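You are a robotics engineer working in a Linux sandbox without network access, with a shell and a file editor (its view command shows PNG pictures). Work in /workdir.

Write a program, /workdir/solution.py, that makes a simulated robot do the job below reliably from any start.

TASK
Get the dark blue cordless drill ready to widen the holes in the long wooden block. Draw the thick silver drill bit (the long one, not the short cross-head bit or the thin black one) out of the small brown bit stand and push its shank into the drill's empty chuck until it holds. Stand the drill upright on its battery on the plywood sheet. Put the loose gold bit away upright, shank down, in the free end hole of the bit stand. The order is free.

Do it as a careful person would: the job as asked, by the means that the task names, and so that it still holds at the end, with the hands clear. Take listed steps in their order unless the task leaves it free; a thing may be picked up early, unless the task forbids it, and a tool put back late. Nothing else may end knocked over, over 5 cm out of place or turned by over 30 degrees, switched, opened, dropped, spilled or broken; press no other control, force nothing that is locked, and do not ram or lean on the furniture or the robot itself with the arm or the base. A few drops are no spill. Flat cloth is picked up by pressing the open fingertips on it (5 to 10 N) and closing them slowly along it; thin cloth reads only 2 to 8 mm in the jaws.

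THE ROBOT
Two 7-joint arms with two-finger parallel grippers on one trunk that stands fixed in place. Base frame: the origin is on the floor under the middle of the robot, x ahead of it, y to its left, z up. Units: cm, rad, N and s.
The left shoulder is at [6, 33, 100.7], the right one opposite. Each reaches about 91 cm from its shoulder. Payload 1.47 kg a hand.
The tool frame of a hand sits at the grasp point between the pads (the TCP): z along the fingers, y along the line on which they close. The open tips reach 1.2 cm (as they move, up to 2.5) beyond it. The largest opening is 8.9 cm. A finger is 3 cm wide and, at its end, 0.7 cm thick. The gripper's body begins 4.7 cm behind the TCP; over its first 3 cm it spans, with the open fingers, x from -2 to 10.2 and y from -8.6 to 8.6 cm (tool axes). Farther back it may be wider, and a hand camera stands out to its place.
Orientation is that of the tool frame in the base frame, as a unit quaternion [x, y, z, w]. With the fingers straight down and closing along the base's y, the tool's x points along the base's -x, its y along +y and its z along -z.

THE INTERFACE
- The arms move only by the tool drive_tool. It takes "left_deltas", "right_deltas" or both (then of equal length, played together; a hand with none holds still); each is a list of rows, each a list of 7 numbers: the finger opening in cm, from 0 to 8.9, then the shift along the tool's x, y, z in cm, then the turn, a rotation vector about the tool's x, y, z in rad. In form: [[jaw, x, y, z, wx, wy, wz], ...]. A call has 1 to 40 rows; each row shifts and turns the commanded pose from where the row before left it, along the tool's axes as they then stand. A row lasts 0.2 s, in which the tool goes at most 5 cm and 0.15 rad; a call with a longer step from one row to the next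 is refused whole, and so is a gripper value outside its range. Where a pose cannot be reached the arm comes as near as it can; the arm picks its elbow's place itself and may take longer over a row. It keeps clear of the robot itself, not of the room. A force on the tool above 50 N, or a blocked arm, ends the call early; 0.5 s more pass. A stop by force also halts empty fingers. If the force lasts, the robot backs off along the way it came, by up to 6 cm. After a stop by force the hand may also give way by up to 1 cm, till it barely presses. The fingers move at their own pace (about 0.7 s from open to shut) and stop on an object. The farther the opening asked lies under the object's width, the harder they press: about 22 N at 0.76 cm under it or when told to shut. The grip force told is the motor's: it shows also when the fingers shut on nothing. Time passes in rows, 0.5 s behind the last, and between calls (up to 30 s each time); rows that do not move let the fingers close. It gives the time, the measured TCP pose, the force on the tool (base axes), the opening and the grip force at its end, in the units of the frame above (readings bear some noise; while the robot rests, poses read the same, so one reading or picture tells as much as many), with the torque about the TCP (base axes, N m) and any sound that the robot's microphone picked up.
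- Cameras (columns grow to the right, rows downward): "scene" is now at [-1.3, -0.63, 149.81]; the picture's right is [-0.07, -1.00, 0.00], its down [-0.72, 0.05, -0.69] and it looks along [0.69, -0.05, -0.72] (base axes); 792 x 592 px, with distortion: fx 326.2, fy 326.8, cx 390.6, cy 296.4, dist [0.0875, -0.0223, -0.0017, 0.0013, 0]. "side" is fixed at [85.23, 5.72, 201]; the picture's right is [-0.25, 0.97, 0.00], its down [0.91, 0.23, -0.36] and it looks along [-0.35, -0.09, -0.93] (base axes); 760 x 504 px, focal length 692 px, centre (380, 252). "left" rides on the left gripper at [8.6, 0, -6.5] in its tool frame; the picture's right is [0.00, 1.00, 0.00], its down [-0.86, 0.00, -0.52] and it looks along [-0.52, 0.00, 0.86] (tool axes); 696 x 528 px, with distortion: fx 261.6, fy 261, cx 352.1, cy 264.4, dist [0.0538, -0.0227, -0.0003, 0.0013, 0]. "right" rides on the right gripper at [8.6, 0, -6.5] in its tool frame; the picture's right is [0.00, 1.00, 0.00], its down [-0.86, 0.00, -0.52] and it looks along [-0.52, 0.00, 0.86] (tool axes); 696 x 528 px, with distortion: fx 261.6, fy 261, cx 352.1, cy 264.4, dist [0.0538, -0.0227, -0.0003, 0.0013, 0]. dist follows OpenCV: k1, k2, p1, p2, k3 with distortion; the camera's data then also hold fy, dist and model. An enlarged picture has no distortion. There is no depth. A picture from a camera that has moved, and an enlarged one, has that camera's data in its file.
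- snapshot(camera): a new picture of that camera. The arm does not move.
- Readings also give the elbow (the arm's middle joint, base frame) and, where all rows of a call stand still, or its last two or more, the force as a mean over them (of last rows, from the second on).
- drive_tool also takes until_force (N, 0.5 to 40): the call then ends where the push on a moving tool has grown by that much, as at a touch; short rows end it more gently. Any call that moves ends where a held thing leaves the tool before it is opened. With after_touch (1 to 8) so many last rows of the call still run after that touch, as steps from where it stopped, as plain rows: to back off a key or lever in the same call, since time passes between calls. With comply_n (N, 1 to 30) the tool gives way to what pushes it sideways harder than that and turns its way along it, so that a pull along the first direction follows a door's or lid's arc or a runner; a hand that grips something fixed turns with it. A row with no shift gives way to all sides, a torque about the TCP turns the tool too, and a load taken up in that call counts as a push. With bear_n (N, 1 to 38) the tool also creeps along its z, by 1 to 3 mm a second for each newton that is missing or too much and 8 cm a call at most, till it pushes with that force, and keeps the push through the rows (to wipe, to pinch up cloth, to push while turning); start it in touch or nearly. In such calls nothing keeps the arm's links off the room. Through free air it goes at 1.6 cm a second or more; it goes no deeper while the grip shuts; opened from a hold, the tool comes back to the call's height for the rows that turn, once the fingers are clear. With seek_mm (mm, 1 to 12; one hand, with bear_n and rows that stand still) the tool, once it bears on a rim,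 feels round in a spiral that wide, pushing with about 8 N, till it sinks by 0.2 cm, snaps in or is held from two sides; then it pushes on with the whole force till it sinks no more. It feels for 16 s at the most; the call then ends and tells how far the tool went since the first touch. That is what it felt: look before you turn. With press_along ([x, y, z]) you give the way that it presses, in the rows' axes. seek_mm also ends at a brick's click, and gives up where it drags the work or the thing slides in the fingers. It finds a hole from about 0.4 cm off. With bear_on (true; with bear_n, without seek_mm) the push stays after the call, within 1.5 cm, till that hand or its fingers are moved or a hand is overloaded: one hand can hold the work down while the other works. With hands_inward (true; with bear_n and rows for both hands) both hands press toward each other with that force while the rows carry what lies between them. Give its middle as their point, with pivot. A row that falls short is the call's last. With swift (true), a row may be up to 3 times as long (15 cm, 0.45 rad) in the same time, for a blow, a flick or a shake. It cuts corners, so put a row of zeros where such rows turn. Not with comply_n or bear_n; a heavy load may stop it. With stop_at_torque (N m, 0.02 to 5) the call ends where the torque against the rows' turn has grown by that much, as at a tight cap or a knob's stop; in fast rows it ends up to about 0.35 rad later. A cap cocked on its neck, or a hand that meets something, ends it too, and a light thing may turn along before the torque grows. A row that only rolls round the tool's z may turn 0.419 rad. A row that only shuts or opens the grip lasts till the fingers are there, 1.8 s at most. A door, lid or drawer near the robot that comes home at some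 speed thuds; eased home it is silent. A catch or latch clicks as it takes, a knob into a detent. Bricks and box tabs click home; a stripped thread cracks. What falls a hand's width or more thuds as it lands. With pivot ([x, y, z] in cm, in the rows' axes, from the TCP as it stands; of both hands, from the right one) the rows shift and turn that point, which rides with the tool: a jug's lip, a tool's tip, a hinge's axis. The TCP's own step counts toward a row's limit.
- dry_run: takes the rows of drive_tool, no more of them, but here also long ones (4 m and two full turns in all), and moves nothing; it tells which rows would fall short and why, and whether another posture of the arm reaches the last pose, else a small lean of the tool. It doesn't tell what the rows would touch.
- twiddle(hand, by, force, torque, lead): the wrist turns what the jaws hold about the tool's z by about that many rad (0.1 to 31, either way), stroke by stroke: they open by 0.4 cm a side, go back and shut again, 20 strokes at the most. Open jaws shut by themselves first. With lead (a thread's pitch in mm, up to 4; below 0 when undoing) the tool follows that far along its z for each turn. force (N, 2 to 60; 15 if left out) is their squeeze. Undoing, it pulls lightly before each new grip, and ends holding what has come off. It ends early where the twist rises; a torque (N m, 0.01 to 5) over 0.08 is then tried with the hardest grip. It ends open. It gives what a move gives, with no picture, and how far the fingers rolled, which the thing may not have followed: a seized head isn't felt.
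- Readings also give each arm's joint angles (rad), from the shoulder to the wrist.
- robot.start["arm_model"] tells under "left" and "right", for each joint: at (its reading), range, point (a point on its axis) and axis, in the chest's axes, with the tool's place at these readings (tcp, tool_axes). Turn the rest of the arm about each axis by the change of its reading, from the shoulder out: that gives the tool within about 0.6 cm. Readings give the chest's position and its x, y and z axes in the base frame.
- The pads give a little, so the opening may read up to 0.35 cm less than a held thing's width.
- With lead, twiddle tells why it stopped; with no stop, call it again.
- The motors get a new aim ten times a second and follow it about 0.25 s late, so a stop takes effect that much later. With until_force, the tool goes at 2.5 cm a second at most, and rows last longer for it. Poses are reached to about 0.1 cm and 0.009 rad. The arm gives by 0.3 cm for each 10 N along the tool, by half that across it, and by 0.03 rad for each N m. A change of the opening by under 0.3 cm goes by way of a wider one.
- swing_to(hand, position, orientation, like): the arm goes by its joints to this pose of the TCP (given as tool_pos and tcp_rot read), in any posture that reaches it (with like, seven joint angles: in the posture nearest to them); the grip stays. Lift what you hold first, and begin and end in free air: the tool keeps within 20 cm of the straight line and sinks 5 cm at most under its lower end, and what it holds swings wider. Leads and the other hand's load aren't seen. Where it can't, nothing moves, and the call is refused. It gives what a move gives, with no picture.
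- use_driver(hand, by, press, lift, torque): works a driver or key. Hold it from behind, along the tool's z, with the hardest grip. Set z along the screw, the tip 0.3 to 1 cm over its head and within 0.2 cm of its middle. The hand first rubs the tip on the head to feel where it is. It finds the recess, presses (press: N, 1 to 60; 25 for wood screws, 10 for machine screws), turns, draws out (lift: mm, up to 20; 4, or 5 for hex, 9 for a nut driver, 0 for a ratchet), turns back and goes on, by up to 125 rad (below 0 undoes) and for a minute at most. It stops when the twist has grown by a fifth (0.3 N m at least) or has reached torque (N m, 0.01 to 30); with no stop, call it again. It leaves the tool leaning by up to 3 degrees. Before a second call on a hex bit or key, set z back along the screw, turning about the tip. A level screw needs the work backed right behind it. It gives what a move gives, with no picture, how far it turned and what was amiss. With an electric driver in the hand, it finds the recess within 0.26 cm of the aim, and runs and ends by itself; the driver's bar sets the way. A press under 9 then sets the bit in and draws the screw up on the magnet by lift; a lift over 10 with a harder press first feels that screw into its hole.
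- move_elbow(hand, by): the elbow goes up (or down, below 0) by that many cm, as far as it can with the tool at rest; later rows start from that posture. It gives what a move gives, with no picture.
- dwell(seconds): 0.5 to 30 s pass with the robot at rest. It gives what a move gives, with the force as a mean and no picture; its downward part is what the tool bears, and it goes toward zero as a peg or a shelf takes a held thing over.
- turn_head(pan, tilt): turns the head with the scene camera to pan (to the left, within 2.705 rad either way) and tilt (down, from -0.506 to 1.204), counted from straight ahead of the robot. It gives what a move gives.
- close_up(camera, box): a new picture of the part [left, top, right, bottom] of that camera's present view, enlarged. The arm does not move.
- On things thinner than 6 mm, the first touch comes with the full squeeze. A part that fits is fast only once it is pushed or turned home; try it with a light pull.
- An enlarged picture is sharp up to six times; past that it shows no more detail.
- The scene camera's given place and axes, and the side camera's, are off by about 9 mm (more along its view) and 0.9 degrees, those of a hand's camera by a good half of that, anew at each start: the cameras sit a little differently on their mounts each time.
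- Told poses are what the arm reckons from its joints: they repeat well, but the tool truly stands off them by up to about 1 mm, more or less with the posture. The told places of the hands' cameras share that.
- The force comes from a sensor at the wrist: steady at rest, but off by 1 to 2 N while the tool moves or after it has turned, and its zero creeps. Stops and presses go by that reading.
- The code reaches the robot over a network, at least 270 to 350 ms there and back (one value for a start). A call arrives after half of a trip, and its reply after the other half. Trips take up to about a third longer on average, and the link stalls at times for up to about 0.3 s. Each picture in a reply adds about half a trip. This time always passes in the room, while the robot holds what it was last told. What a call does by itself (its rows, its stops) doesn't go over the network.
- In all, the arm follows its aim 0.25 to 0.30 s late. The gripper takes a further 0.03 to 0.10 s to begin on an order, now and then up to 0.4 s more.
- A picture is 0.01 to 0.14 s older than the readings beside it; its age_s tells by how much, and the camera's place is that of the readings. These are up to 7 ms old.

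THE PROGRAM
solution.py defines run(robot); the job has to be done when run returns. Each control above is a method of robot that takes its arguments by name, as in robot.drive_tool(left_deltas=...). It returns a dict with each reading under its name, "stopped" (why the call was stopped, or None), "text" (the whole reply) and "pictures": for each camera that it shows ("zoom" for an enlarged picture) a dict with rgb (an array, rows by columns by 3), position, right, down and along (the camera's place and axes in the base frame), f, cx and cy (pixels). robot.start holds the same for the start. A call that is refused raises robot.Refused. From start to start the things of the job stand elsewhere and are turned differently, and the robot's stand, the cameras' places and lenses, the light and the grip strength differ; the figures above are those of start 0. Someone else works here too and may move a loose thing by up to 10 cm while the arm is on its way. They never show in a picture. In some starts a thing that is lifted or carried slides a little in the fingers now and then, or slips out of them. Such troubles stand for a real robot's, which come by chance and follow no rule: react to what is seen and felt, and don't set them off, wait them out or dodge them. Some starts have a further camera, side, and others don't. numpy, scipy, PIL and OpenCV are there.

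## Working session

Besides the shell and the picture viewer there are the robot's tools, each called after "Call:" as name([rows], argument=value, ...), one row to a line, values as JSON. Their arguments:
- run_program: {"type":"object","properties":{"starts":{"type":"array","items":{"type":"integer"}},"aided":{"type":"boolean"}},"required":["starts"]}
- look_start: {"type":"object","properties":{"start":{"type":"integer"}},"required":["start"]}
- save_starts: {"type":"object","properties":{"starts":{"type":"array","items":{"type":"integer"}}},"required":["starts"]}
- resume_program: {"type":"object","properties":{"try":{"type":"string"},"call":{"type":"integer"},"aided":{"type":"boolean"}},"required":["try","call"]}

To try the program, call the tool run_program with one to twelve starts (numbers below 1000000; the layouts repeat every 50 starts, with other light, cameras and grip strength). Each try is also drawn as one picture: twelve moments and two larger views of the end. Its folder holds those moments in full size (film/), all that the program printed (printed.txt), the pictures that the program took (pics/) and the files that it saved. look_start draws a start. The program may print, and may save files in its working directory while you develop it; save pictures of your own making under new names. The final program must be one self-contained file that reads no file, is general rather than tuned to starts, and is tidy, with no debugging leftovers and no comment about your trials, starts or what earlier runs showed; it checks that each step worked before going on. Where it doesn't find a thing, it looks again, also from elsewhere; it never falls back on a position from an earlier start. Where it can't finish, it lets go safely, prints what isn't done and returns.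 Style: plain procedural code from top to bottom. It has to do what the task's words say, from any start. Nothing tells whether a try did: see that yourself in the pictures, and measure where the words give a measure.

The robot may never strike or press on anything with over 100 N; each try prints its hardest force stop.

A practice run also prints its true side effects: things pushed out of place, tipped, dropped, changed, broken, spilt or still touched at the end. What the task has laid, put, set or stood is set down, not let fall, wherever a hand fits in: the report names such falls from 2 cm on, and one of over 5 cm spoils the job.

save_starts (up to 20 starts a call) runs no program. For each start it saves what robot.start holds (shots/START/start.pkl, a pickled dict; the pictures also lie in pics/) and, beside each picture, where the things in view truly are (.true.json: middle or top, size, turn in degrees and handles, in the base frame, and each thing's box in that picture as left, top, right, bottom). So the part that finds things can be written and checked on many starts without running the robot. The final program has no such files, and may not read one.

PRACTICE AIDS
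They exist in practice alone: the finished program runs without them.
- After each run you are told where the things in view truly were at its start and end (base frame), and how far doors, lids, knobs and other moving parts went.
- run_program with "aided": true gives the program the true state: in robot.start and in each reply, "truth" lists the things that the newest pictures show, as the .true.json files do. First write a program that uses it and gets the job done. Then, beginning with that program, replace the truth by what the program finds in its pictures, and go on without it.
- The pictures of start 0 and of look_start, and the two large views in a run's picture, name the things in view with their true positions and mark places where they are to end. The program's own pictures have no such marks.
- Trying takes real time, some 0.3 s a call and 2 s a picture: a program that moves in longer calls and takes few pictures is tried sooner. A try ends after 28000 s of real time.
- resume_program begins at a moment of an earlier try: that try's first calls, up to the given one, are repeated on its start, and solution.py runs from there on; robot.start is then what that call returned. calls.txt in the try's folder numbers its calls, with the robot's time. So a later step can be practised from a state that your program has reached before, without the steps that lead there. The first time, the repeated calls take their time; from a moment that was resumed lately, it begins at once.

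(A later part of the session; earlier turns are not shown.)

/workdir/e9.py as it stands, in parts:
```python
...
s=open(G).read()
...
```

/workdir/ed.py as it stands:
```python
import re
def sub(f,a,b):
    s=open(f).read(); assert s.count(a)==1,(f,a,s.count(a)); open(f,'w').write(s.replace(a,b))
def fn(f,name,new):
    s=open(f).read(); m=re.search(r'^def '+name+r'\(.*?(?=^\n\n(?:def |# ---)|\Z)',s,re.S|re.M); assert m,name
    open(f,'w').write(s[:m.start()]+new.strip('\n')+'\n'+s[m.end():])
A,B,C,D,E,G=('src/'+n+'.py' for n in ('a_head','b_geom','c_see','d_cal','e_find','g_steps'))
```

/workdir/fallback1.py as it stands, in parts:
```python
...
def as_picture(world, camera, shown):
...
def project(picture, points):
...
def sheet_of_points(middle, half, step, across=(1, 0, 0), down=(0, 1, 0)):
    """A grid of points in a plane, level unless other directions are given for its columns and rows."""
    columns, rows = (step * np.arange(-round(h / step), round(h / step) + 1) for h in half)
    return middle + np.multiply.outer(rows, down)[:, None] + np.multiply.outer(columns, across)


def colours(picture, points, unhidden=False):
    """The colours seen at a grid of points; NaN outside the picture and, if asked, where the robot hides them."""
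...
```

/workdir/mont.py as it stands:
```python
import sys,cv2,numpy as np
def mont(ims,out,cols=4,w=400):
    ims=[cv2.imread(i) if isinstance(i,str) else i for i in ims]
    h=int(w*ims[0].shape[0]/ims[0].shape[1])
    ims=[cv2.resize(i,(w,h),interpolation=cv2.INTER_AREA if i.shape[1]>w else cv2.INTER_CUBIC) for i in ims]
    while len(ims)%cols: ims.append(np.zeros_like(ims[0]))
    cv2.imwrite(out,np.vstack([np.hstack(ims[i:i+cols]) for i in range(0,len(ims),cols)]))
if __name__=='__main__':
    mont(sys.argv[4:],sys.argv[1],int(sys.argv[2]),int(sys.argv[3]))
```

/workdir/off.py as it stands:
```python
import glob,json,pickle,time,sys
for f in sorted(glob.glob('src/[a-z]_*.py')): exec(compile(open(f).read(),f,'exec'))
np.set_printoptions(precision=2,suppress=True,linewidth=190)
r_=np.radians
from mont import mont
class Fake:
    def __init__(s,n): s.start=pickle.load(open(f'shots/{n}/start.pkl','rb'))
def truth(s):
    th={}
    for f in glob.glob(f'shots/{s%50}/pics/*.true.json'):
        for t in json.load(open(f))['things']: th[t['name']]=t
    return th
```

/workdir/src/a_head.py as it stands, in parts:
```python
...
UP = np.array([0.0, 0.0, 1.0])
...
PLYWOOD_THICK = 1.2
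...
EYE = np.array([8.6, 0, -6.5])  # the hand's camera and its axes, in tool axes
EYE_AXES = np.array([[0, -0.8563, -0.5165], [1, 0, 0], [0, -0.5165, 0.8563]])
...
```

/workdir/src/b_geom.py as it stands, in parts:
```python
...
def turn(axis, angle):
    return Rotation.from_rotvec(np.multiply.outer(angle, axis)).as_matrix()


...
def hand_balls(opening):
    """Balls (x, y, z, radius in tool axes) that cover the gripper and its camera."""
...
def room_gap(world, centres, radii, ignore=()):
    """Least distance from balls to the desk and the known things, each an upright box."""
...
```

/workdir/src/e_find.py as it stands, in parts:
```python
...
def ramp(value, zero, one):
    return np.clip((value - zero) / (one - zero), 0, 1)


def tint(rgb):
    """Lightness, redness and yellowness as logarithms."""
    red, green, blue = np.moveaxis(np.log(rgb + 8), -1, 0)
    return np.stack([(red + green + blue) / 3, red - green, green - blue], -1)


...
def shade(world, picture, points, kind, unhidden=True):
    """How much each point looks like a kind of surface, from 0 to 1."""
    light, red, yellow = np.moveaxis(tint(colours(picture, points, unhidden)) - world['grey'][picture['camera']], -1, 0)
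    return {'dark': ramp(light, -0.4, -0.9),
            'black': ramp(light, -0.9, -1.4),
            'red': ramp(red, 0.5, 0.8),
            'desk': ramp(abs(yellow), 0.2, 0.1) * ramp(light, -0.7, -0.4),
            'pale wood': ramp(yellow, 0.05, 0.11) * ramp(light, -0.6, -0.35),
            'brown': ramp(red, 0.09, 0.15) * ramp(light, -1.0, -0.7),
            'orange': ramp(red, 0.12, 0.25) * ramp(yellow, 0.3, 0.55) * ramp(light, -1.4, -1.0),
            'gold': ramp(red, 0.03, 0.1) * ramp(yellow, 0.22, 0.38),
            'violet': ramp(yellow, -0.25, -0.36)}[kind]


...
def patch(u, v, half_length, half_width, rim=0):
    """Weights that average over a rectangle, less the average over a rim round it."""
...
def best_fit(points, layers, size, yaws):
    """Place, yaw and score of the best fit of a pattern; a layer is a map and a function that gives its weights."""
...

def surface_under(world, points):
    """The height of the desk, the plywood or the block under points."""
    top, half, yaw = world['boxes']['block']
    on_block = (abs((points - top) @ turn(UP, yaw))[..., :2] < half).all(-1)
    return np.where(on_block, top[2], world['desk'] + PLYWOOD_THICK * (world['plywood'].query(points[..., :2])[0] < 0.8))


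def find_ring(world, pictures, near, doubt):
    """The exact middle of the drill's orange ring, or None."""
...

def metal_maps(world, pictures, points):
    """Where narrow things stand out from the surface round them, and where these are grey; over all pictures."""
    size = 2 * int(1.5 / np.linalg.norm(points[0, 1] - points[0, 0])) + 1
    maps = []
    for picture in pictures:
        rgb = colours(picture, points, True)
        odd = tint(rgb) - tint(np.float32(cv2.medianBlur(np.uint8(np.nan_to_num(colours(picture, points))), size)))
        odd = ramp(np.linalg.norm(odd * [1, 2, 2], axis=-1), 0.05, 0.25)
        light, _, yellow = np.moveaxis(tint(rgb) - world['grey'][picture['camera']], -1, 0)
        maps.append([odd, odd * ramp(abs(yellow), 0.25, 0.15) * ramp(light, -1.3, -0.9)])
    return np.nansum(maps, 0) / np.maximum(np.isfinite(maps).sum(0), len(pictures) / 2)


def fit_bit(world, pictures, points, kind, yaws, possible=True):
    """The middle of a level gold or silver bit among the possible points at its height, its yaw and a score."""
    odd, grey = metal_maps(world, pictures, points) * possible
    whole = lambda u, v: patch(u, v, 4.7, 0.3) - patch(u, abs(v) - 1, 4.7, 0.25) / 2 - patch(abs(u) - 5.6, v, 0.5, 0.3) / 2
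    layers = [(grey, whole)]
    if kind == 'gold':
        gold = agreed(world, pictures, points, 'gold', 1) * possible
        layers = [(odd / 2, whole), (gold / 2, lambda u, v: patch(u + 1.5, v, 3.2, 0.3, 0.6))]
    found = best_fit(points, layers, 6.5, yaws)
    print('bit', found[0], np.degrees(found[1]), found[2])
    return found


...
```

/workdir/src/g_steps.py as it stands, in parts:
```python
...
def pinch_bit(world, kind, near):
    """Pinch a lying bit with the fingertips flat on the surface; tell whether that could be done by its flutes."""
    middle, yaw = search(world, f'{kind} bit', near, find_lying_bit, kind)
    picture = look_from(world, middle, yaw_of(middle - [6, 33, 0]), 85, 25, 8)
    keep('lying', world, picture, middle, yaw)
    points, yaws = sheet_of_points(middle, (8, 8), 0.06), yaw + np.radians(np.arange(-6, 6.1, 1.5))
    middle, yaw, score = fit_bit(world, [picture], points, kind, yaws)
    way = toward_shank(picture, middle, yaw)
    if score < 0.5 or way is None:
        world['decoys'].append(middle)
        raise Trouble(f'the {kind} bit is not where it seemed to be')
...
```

```bash
cd /workdir; grep "^IN\|Error\|left the" runs/038*/log.txt | cut -c1-160 | sed 's/^IN *//' | tr '\n' ';' | sed 's/trial/\ntrial/g'
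```

```text
LOST on way back;now [50.9, 12.9, 79.8] 0;
trial 0 deep LOST [49.92 25.15 93.95];now [52.8, 25.4, 79.7] 0;
trial 1 shallow held [49.98 25.05 94.  ];before set-down [-2.56  0.07  2.05] 0;now [51.6, 16.0, 79.7] 0;
trial 2 deep held [50.07 25.05 94.05];before set-down [-2.58  0.07  0.49] 0;   # 36 play<glide<shift_by<stand_up l t 493.9 [51.96, 17.77, 85.97] F [0.1, -0.4, 2.0] op 0.0 23.0 q [-1.1  1.2  1.1  1.9  0.5  1.1 -2.2] in row 8 (left hand):;now [46.6, 17.7, 75.3] 90;before set-down [-2.49  0.01  2.29] 1;now [51.5, 15.4, 79.7] 0;
trial 4 deep held [49.98 25.03 94.1 ];before set-down [-2.43  0.09  0.29] 0;now [51.9, 17.6, 79.8] 0;
trial 5 shallow held [49.96 24.99 93.95];before set-down [-2.53  0.03  2.25] 0;now [51.6, 15.8, 79.7] 0;   # 103 play<glide l t 637.5 [51.7, 16.26, 92.76] F [-0.1, -0.3, 0.9] op 0.0 22.4 q [-1.2  1.3  1.3  2.   0.3  1.  -2. ] in row 10 (left hand): the held thing ;
trial 6 deep LOST [51.78 16.34 92.82];now [51.6, 15.8, 79.7] 0;
trial 7 shallow held [50.01 25.06 94.15];before set-down [-4.47  0.09  2.22] 2;now [52.4, 20.9, 75.3] 90;   # 213 play<rest l t 914.8 [51.89, 17.95, 94.01] F [-0.9, -1.2, -1.6] op 0.0 22.4 q [-1.3  1.6  1.4  2.  -0.   1.  -1.7] in row 1 (left hand): the held thing ;before set-down [-14.33   0.06   2.36] 0;now [51.5, 15.7, 79.7] 0;
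trial 9 shallow held [50.07 25.09 94.  ];before set-down [-2.47  0.06  2.17] 0;now [51.5, 15.9, 79.7] 0;
trial 10 deep held [50.15 25.08 94.03];before set-down [-2.46  0.09  0.35] 0;now [51.8, 17.6, 79.7] 0;
trial 11 shallow held [50.01 25.06 93.93];before set-down [-4.66  0.01  2.17] 1;now [51.6, 15.9, 79.7] 0;
trial 12 deep held [50.07 25.1  93.97];before set-down [-2.55  0.05  0.47] 0;now [51.9, 17.5, 79.7] 0;
trial 13 shallow held [49.86 25.05 93.97];before set-down [-2.54  0.1   2.11] 0;now [51.6, 15.8, 79.7] 0;   # 288 play<glide l t 1070.0 [51.63, 16.2, 90.44] F [-0.3, -0.2, 0.5] op 0.0 23.2 q [-1.3  1.6  1.4  2.   0.   1.  -1.8] in row 8 (left hand): the held thing ;
trial 14 deep LOST [51.7  16.29 90.49];now [51.7, 15.9, 79.8] 0;
trial 15 shallow held [49.91 25.08 94.  ];before set-down [-2.4  -0.01  2.04] 0;now [51.7, 15.9, 79.7] 0;
trial 16 deep held [50.1  25.02 94.02];before set-down [-2.5   0.05  0.44] 0;now [51.9, 17.6, 79.7] 0;   # 321 play<glide l t 1136.7 [55.12, 22.66, 94.09] F [0.2, 0.8, 0.2] op 0.0 22.4 q [-1.3  1.5  1.4  1.8  0.1  1.2 -1.8] in row 13 (left hand): the held thing ;
trial 17 shallow LOST [55.17 22.76 94.1 ];now [51.8, 17.5, 79.8] 0;
trial 18 deep held [49.99 24.97 94.07];before set-down [-2.62  0.06  0.64] 0;now [51.9, 17.4, 79.8] 0;
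trial 19 shallow held [49.91 24.88 93.96];before set-down [-2.54  0.09  2.1 ] 0;now [51.6, 15.9, 79.7] 0;
trial 20 deep held [49.96 24.99 94.05];before set-down [-5.59  0.02  0.48] 1;now [51.9, 17.6, 79.7] 0;
trial 21 shallow held [49.98 25.04 93.99];before set-down [-2.35  0.05  2.15] 0;now [51.7, 15.8, 79.7] 0;   # 380 play<glide l t 1256.4 [57.02, 23.78, 93.95] F [0.0, 0.6, -0.4] op 0.0 22.9 q [-1.2  1.5  1.4  1.7  0.1  1.2 -1.8] in row 16 (left hand): the held thing;
trial 22 deep LOST [57.05 23.86 94.01];now [53.4, 18.4, 79.7] 0;
trial 23 shallow held [50.05 25.04 93.95];before set-down [-2.61  0.07  2.14] 0;now [51.6, 15.9, 79.7] 0;   # 400 play<glide l t 1295.9 [53.66, 19.22, 94.15] F [0.1, 0.9, -0.3] op 0.0 23.0 q [-1.3  1.5  1.4  2.   0.1  1.1 -1.8] in row 12 (left hand): the held thing;
trial 24 deep LOST [53.7  19.28 94.18];now [51.7, 15.9, 79.7] 0;
trial 25 shallow held [50.04 25.07 93.99];
```

```bash
cd /workdir && cat > e10.py <<'E'
exec(open('ed.py').read())
fn(E,'surface_under','''
def surface_under(world, points):
    """The height of the desk, the plywood, the block or the bit stand under points."""
    height = world['desk'] + PLYWOOD_THICK * (world['plywood'].query(points[..., :2])[0] < 0.8)
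    for top, half, yaw in (world['boxes'][name] for name in ('block', 'stand') if name in world['boxes']):
        height = np.where((abs((points - top) @ turn(UP, yaw))[..., :2] < half).all(-1), top[2], height)
    return height
''')
fn(E,'metal_maps','''
def bit_maps(world, pictures, points, kind):
    """For each picture, how much level points look like a gold or silver bit's body, and like its flutes."""
    step = np.linalg.norm((points[0, 1] - points[0, 0])[:2])
    maps = []
    for picture in pictures:
        rgb, whole = colours(picture, points, True), np.nan_to_num(colours(picture, points))
        odd = tint(rgb) - tint(np.float32(cv2.medianBlur(np.uint8(whole), 2 * int(1.5 / step) + 1)))
        odd = ramp(np.linalg.norm(odd * [1, 2, 2], axis=-1), 0.05, 0.25)
        metal = shade(world, picture, points, kind, False)
        ripple = ramp(cv2.cornerMinEigenVal(tint(whole)[..., 0], int(0.8 / step)) / step ** 2, 0, 0.05)
        maps.append([odd, odd * metal] if kind == 'gold' else [odd * metal, odd * metal * ripple])
    return np.array(maps)
''')
fn(E,'fit_bit','''
def fit_bit(world, pictures, points, kind, yaws, possible=True):
    """The middle of a level gold or silver bit among the possible points at its height, its yaw and a score."""
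    maps = bit_maps(world, pictures, points, kind)
    body, flutes = possible * np.nansum(maps, 0) / np.maximum(np.isfinite(maps).sum(0), len(pictures) / 2) / 2
    whole = lambda u, v: patch(u, v, 4.7, 0.3) - patch(u, abs(v) - 1, 4.7, 0.25) / 2 - patch(abs(u) - 5.6, v, 0.5, 0.3) / 2
    found = best_fit(points, [(body, whole), (flutes, lambda u, v: patch(u + 1.5, v, 3.2, 0.3, 0.6))], 6.5, yaws)
    print('bit', found[0], np.degrees(found[1]), found[2])
    return found
''')
fn(E,'find_lying_bit','''
def fit_standing_bit(world, pictures, feet, kind):
    """The foot of an upright bit among points of the surface, no yaw, and a score."""
    column = np.mean([bit_maps(world, pictures, feet + height * UP, kind)[:, 1] for height in (3.8, 4.8, 5.8, 6.8, 8.4)], 0)
    score = cv2.blur((np.nansum(np.sqrt(column), 0) / np.maximum(np.isfinite(column).sum(0), 2.4)) ** 2, (3, 3))
    print('standing', feet.reshape(-1, 3)[score.argmax()], score.max())
    return feet.reshape(-1, 3)[score.argmax()], None, score.max()


def find_loose_bit(world, pictures, kind):
    """The middle and yaw of a lying bit, or the foot of a standing one with None for its yaw; None if there is neither."""
    ground = sheet_of_points(np.array([62, 10, 0]), (30, 65), 0.18)
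    surface = surface_under(world, ground)
    fits = [fit_standing_bit(world, pictures, ground + surface[..., None] * UP, kind)]
    for height in np.unique(surface):
        possible = ndimage.binary_dilation(surface == height, iterations=8)
        for decoy in world['decoys']:
            possible &= np.linalg.norm((ground - decoy)[..., :2], axis=-1) > 3
        fits.append(fit_bit(world, pictures, ground + (height + 0.35) * UP, kind, np.radians(np.arange(0, 360, 5)), possible))
    place, yaw, score = max(fits, key=lambda fit: fit[2])
    if score > 0.45:
        return place, yaw
    world['decoys'] = []
    return None
''')
sub(E,"""            'violet':""","""            'silver': ramp(abs(yellow), 0.25, 0.15) * ramp(light, -1.3, -0.9),
            'violet':""")
E
python3 e10.py; cat > t15.py <<'E'
exec(open('off.py').read())
import builtins,os
said=[]
def print(*a,**k): said.append(a)
def load(w,f):
    j=json.load(open(f[:-3]+'json')); j['rgb']=cv2.imread(f)[...,::-1]
    p=as_picture(w,'left',j); R=p['told'][1]@EYE_AXES.T; P=p['told'][0]-R@EYE; b=hand_balls(1.6)
    p['balls']=np.column_stack([P+b[:,:3]@R.T,b[:,3]]); return p
def triples(d):
    fs=sorted(glob.glob(f'runs/{d}/pics/*.png'),key=lambda f:int(os.path.basename(f).split('_')[0]))
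    wide=[f for f in fs if 'zoom' in f and json.load(open(f[:-3]+'json'))['f']<300]
    return [wide[i:i+3] for i in range(0,len(wide),3)]
if __name__=='__main__':
  for spec in sys.argv[1:]:
    d,kind,idx=spec.split(':')
    w,a=pickle.load(open(sorted(glob.glob(f'runs/{d}/*lying.pkl'))[0],'rb')); w['decoys']=[]
    Ts=triples(d)
    for i in eval(idx+','):
        pics=[load(w,f) for f in Ts[i]]; said.clear(); t=time.time(); find_loose_bit(w,pics,kind)
        builtins.print(d,kind,i,*[f"{s[1].round(1)}{s[-1]:.2f}" for s in said],'%.0fs'%(time.time()-t),flush=True)
E
(python3 t15.py 037_start30:gold:-1 037_start31:gold:-1 037_start32:gold:-1 036_start17:gold:-2,-1 036_start26:gold:-2,-1 036_start2:gold:-2,-1 036_start27:gold:3 036_start15:gold:3 034_start23:gold:3 > o1.txt 2>&1 & python3 t15.py 037_start30:silver:1,3 037_start32:silver:1,3 037_start29:silver:1,3,5,6 > o2.txt 2>&1; wait; cat o1.txt o2.txt | sed 's/  */ /g')
```

```text
037_start30 gold -1 [45.6 6.6 74.8]0.48 [82. -4. 75.1]0.37 [67.6 -3. 76.3]0.29 [50.5 19.4 78.5]0.29 [ 53.5 -18.6 85.2]0.27 21s
037_start31 gold -1 [52.8 8.9 75. ]0.54 [78. 16.3 75.4]0.35 [ 61.6 -36.1 76.6]0.38 [65.2 4.1 78.8]0.34 [ 53.7 -18.8 85.5]0.30 21s
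037_start32 gold -1 [39.9 -3.5 75. ]0.33 [81.3 -4. 75.4]0.35 [54.1 -7.1 76.6]0.36 [44.9 15.2 78.8]0.42 [ 51.6 -19. 85.5]0.19 20s
036_start17 gold -2 [52.8 33.4 78.4]0.31 [59.7 20.1 75.4]0.73 [83.6 7.1 76.6]0.32 [59.3 32.9 78.8]0.28 [56.4 -7.5 85.5]0.22 19s
036_start17 gold -1 [59.5 36.6 78.4]0.65 [87.2 5.9 75.4]0.36 [83.8 6.9 76.6]0.36 [59.5 36.1 78.8]0.31 [56.4 -7.5 85.5]0.22 20s
036_start26 gold -2 [65.1 1.7 78.6]0.43 [54.6 9.8 75.5]0.79 [ 57.9 -35.7 76.7]0.39 [65.8 1.9 78.9]0.34 [ 51.6 -18.4 85.6]0.29 20s
036_start26 gold -1 [65.1 1.9 78.6]0.56 [78. 15.9 75.5]0.38 [ 57.9 -35.7 76.7]0.40 [66. 1.7 78.9]0.33 [ 51.6 -19.3 85.6]0.27 18s
036_start2 gold -2 [39.9 24.9 74.9]0.47 [54.6 15.2 75.2]0.78 [78.9 1.9 76.4]0.32 [40.8 24.4 78.6]0.35 [50.5 -7.3 85.3]0.22 16s
036_start2 gold -1 [52.8 22.1 78.3]0.51 [86.5 1. 75.2]0.36 [56.1 1.9 76.4]0.32 [49.9 22.4 78.6]0.32 [50.7 -7.3 85.3]0.23 18s
036_start27 gold 3 [55.3 11.8 78.3]0.35 [54.6 15. 75.2]0.73 [78.9 1.7 76.4]0.36 [62.9 8.2 78.6]0.36 [ 53. -13.9 85.3]0.27 18s
036_start15 gold 3 [61.8 14.7 75. ]0.34 [59.5 14.9 75.3]0.78 [ 60.7 -31.2 76.5]0.39 [59.7 11.3 78.7]0.34 [ 54.6 -14.7 85.4]0.28 19s
034_start23 gold 3 [40.2 -3.7 74.9]0.35 [49.8 10.2 75.2]0.70 [55. -3.1 76.4]0.31 [48.7 17. 78.6]0.33 [ 50.5 -18.3 85.3]0.22 19s
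037_start30 silver 1 [50.1 20.1 78.2]0.71 [49.6 29.3 75.1]0.40 [ 51.9 -48.3 76.3]0.25 [46. 23.7 78.5]0.32 [ 33.7 -13. 85.2]0.21 21s
037_start30 silver 3 [ 53.7 -25.3 76. ]0.49 [65.8 -3.1 75.1]0.40 [ 60.6 -39.7 76.3]0.38 [53.4 21.2 78.5]0.32 [ 33.6 -13.9 85.2]0.34 21s
037_start32 silver 1 [45.1 17.6 78.4]0.64 [83.6 59.1 75.4]0.41 [60.9 -3. 76.6]0.26 [46.9 14.9 78.8]0.29 [ 48.9 -18.4 85.5]0.21 21s
037_start32 silver 3 [40. 15.6 78.4]0.47 [50.7 19.2 75.4]0.37 [51.2 -6.2 76.6]0.59 [42.6 19.9 78.8]0.46 [ 33. -13.8 85.5]0.23 20s
037_start29 silver 1 [51.2 21.7 78.4]0.81 [47.4 18.3 75.4]0.41 [ 59.8 -41.7 76.6]0.38 [47.6 20.1 78.8]0.31 [ 54.1 -17.5 85.5]0.29 19s
037_start29 silver 3 [ 53.5 -25.3 76.2]0.51 [52.5 2.3 75.4]0.55 [ 60.4 -39.3 76.6]0.44 [47.6 17.9 78.8]0.32 [ 38.2 -13.2 85.5]0.31 18s
037_start29 silver 5 [ 53.4 -25.1 76.2]0.55 [47.8 1.5 75.4]0.57 [ 60.4 -39.3 76.6]0.44 [47.6 18.1 78.8]0.33 [ 38.2 -13.2 85.5]0.28 19s
037_start29 silver 6 [38.2 -7.5 85.1]0.45 [46.2 8.4 75.4]0.62 [ 60. -40.2 76.6]0.31 [48. 23. 78.8]0.32 [ 38.2 -13.6 85.5]0.24 20s
```

```bash
cd /workdir && cat > t16.py <<'E'
__name__='x'; exec(open('t15.py').read())
ims=[]
for d,c in (('037_start30',(45.4,6.6,79.7)),('037_start31',(52.8,8.8,79.7)),('037_start32',(42.7,13.9,78.7)),('036_start26',(67,2.5,80.7))):
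    w,a=pickle.load(open(sorted(glob.glob(f'runs/{d}/*lying.pkl'))[0],'rb'))
    for f in triples(d)[-1]:
        p=load(w,f); u=project(p,np.array(c)); im=cv2.getRectSubPix(np.ascontiguousarray(p['rgb'][...,::-1]),(130,110),tuple(map(float,u))); ims.append(im)
mont(ims,'v/a.png',3,420)
E
python3 t16.py
```

```text
(no output)
```

View /workdir/v/a.png

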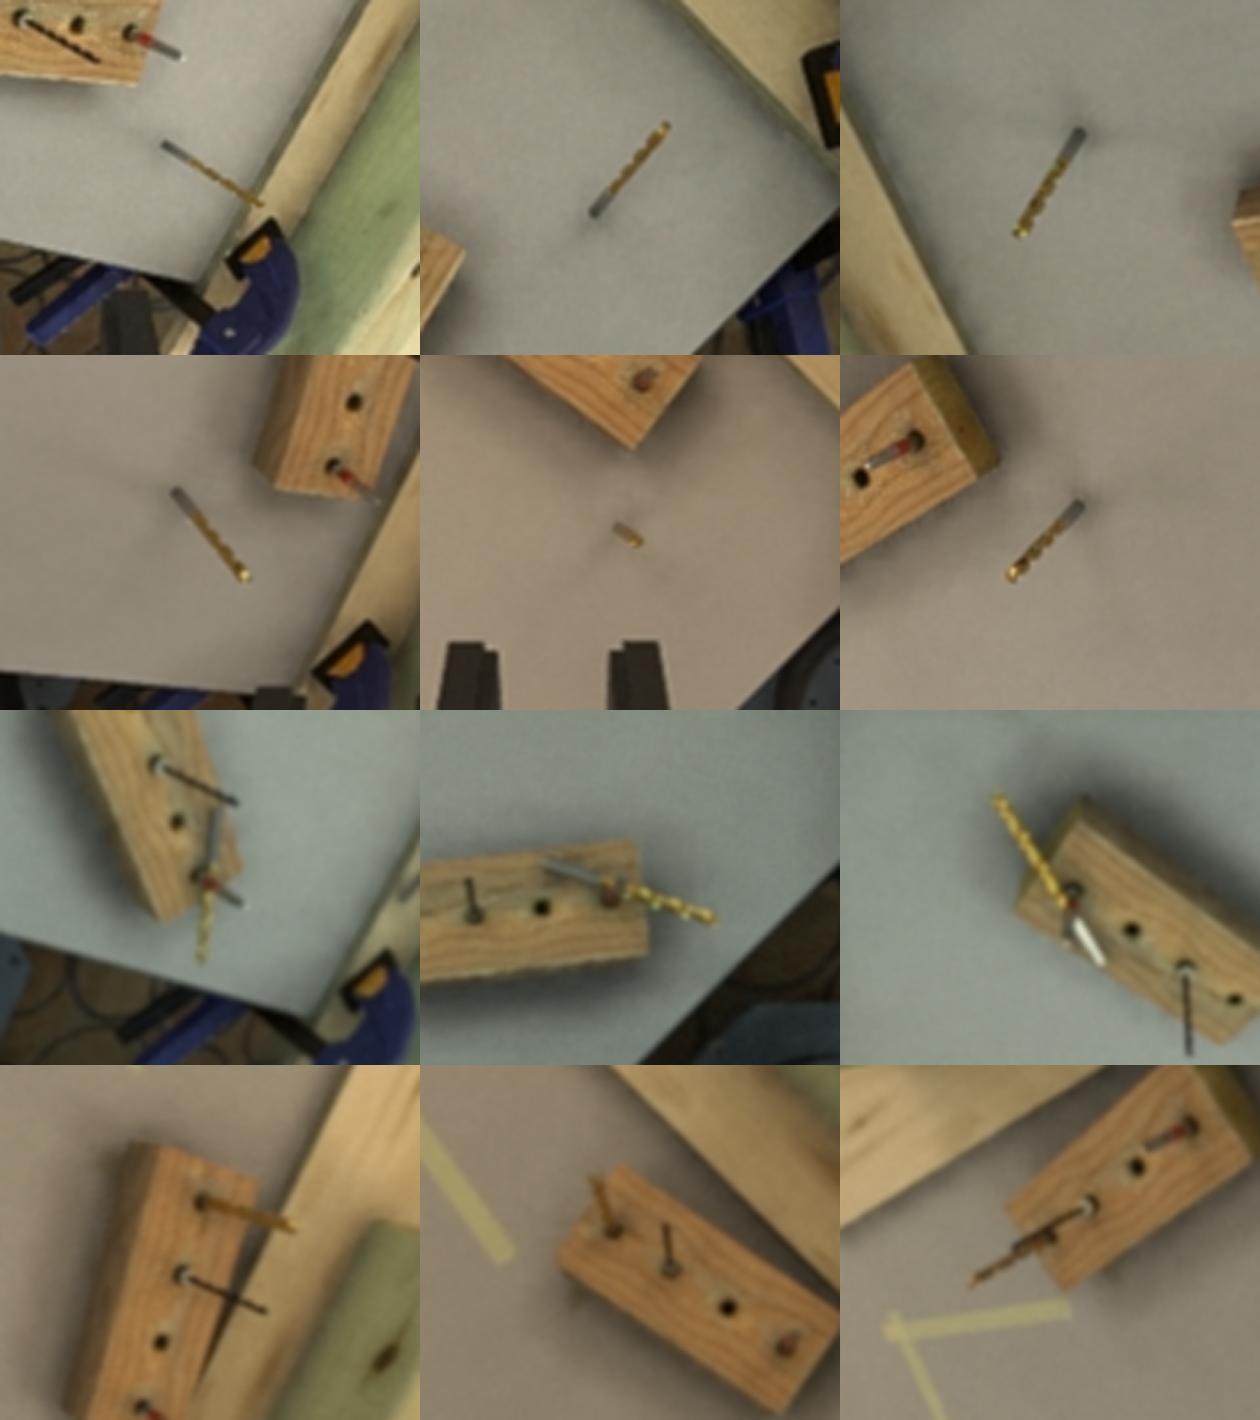

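```bash
cd /workdir && cat > e11.py <<'E'
exec(open('ed.py').read())
fn(E,'bit_maps','''
def bit_maps(world, pictures, points, kind):
    """For each picture, how much level points stand out like a gold or silver bit's body, and like its flutes."""
    step = np.linalg.norm((points[0, 1] - points[0, 0])[:2])
    maps = []
    for picture in pictures:
        rgb, metal = np.nan_to_num(colours(picture, points)), shade(world, picture, points, kind)
        excess = tint(rgb) - tint(np.float32(cv2.medianBlur(np.uint8(rgb), 2 * int(1.5 / step) + 1)))
        odd = np.where(np.isnan(metal), np.nan, ramp(np.linalg.norm(excess * [1, 2, 2], axis=-1), 0.05, 0.25))
        if kind == 'gold':
            maps.append([odd, metal * ramp(excess[..., 2], 0.03, 0.18)])
        else:
            maps.append([odd * metal, metal * ramp(cv2.cornerMinEigenVal(excess[..., 0], int(0.8 / step)) / step ** 2, 0, 0.06)])
    return np.array(maps)
''')
fn(E,'fit_standing_bit','''
def fit_standing_bit(world, pictures, feet, kind, possible):
    """The foot of an upright bit among the possible points of a surface, None for its yaw, and a score."""
    column = np.mean([bit_maps(world, pictures, feet + height * UP, kind)[:, 1] for height in (3.8, 4.8, 5.8, 6.8, 8.4)], 0)
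    score = possible * cv2.blur((np.nansum(np.sqrt(column), 0) / np.maximum(np.isfinite(column).sum(0), 2.3)) ** 2, (3, 3))
    print('standing', feet.reshape(-1, 3)[score.argmax()], score.max())
    return feet.reshape(-1, 3)[score.argmax()], None, score.max()
''')
fn(E,'find_loose_bit','''
def find_loose_bit(world, pictures, kind):
    """The middle and yaw of a lying bit, or the foot of a standing one with None for its yaw; None if there is neither."""
    ground = sheet_of_points(np.array([62, 10, 0]), (30, 65), 0.18)
    surface, fits = surface_under(world, ground), []
    for height in np.unique(surface):
        beyond = 0.18 * ndimage.distance_transform_edt(surface != height)
        part = ndimage.find_objects(np.uint8(beyond < 7))[0]
        points, possible = ground[part] + height * UP, beyond[part] < 4
        for decoy in world['decoys']:
            possible &= np.linalg.norm(points - decoy, axis=-1) > 3
        fits.append(fit_bit(world, pictures, points + 0.35 * UP, kind, np.radians(np.arange(0, 360, 5)), possible))
        free = (beyond[part] < 1) & (room_gap(world, points[..., None, :] + 3 * UP, np.ones(1), [0, 'stand']) > 0)
        fits.append(fit_standing_bit(world, pictures, points, kind, possible & free))
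    place, yaw, score = max(fits, key=lambda fit: fit[2])
    if score > 0.45:
        return place, yaw
    world['decoys'] = []
    return None
''')
E
python3 e11.py; cat > r15.sh <<'E'
(python3 t15.py 037_start30:gold:-1 037_start31:gold:-1 037_start32:gold:-1 036_start17:gold:-2,-1 036_start26:gold:-2,-1 036_start2:gold:-2,-1  > o1.txt 2>&1 & python3 t15.py 036_start27:gold:3  034_start23:gold:3 037_start30:silver:3 037_start32:silver:1,3 037_start29:silver:1,3,6 > o2.txt 2>&1; wait; cat o1.txt o2.txt | sed 's/  */ /g')
E
sed -i 's/f"{s\[1\].round(1)}{s\[-1\]:.2f}" for s in said\]/f"{s[0][0]}{s[1].round(1)}{s[-1]:.2f}" for s in sorted(said,key=lambda s:-s[-1])[:3]+[max((s for s in said if s[0]!="bit"),key=lambda s:s[-1])]]/' t15.py; sh r15.sh
```

```text
037_start30 gold -1 s[45.6 6.6 74.8]0.48 b[82. -4. 75.1]0.37 b[47.2 -3.1 76.3]0.30 s[45.6 6.6 74.8]0.48 15s
037_start31 gold -1 s[52.8 8.9 75. ]0.54 b[ 61.6 -36.1 76.6]0.38 b[78. 16.3 75.4]0.35 s[52.8 8.9 75. ]0.54 14s
037_start32 gold -1 b[42.7 14.1 78.8]0.54 b[81.3 -4. 75.4]0.35 b[51.4 -6.4 76.6]0.33 s[42. 14.1 75. ]0.33 15s
036_start17 gold -2 b[59.7 20.1 75.4]0.73 b[51. 3.3 76.6]0.37 b[49. 29.1 78.8]0.26 s[50.5 8. 75. ]0.24 15s
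036_start17 gold -1 s[59.5 36.6 78.4]0.64 b[51.4 3. 76.6]0.38 b[87.4 25.8 75.4]0.35 s[59.5 36.6 78.4]0.64 16s
036_start26 gold -2 b[54.6 9.8 75.5]0.79 b[ 57.9 -35.7 76.7]0.35 b[65.8 1.9 78.9]0.30 s[ 49. -48. 76.4]0.16 14s
036_start26 gold -1 b[78. 15.9 75.5]0.38 s[68.7 2.3 78.6]0.36 b[48.7 -4. 76.7]0.35 s[68.7 2.3 78.6]0.36 13s
036_start2 gold -2 b[54.6 15.2 75.2]0.78 b[52.5 16.1 78.6]0.33 b[83.1 1.9 76.4]0.31 s[40.4 21. 74.9]0.26 13s
036_start2 gold -1 s[52.8 21.9 78.3]0.49 b[86.5 1. 75.2]0.36 b[53.4 22.1 78.6]0.33 s[52.8 21.9 78.3]0.49 11s
036_start27 gold 3 b[54.6 15. 75.2]0.72 b[44.5 -0.3 76.4]0.35 b[62.9 8.2 78.6]0.32 s[55.3 15.2 74.9]0.23 15s
034_start23 gold 3 b[49.8 10.2 75.2]0.70 b[49.9 -3.1 76.4]0.31 b[39.5 20.3 78.6]0.30 s[31.9 5.5 74.9]0.19 14s
037_start30 silver 3 s[ 49.2 -26.5 76. ]0.73 s[35. 8.6 74.8]0.43 b[49.8 5.1 75.1]0.37 s[ 49.2 -26.5 76. ]0.73 14s
037_start32 silver 1 s[45.1 17.7 78.4]0.77 s[36.6 0.5 75. ]0.52 b[49.2 10.7 75.4]0.46 s[45.1 17.7 78.4]0.77 16s
037_start32 silver 3 b[51.2 -6.2 76.6]0.63 s[ 48. -27.3 76.2]0.60 b[42.6 19.9 78.8]0.42 s[ 48. -27.3 76.2]0.60 13s
037_start29 silver 1 s[51.2 21.7 78.4]0.84 s[41.8 0.5 75. ]0.54 b[41.3 -1.5 75.4]0.40 s[51.2 21.7 78.4]0.84 13s
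037_start29 silver 3 s[ 49.2 -27.1 76.2]0.81 b[52.3 2.3 75.4]0.50 b[ 60.6 -39.5 76.6]0.46 s[ 49.2 -27.1 76.2]0.81 12s
037_start29 silver 6 b[46.2 8.2 75.4]0.55 s[ 49. -26.9 76.2]0.50 s[48.5 26.6 75. ]0.46 s[ 49. -26.9 76.2]0.50 14s
```

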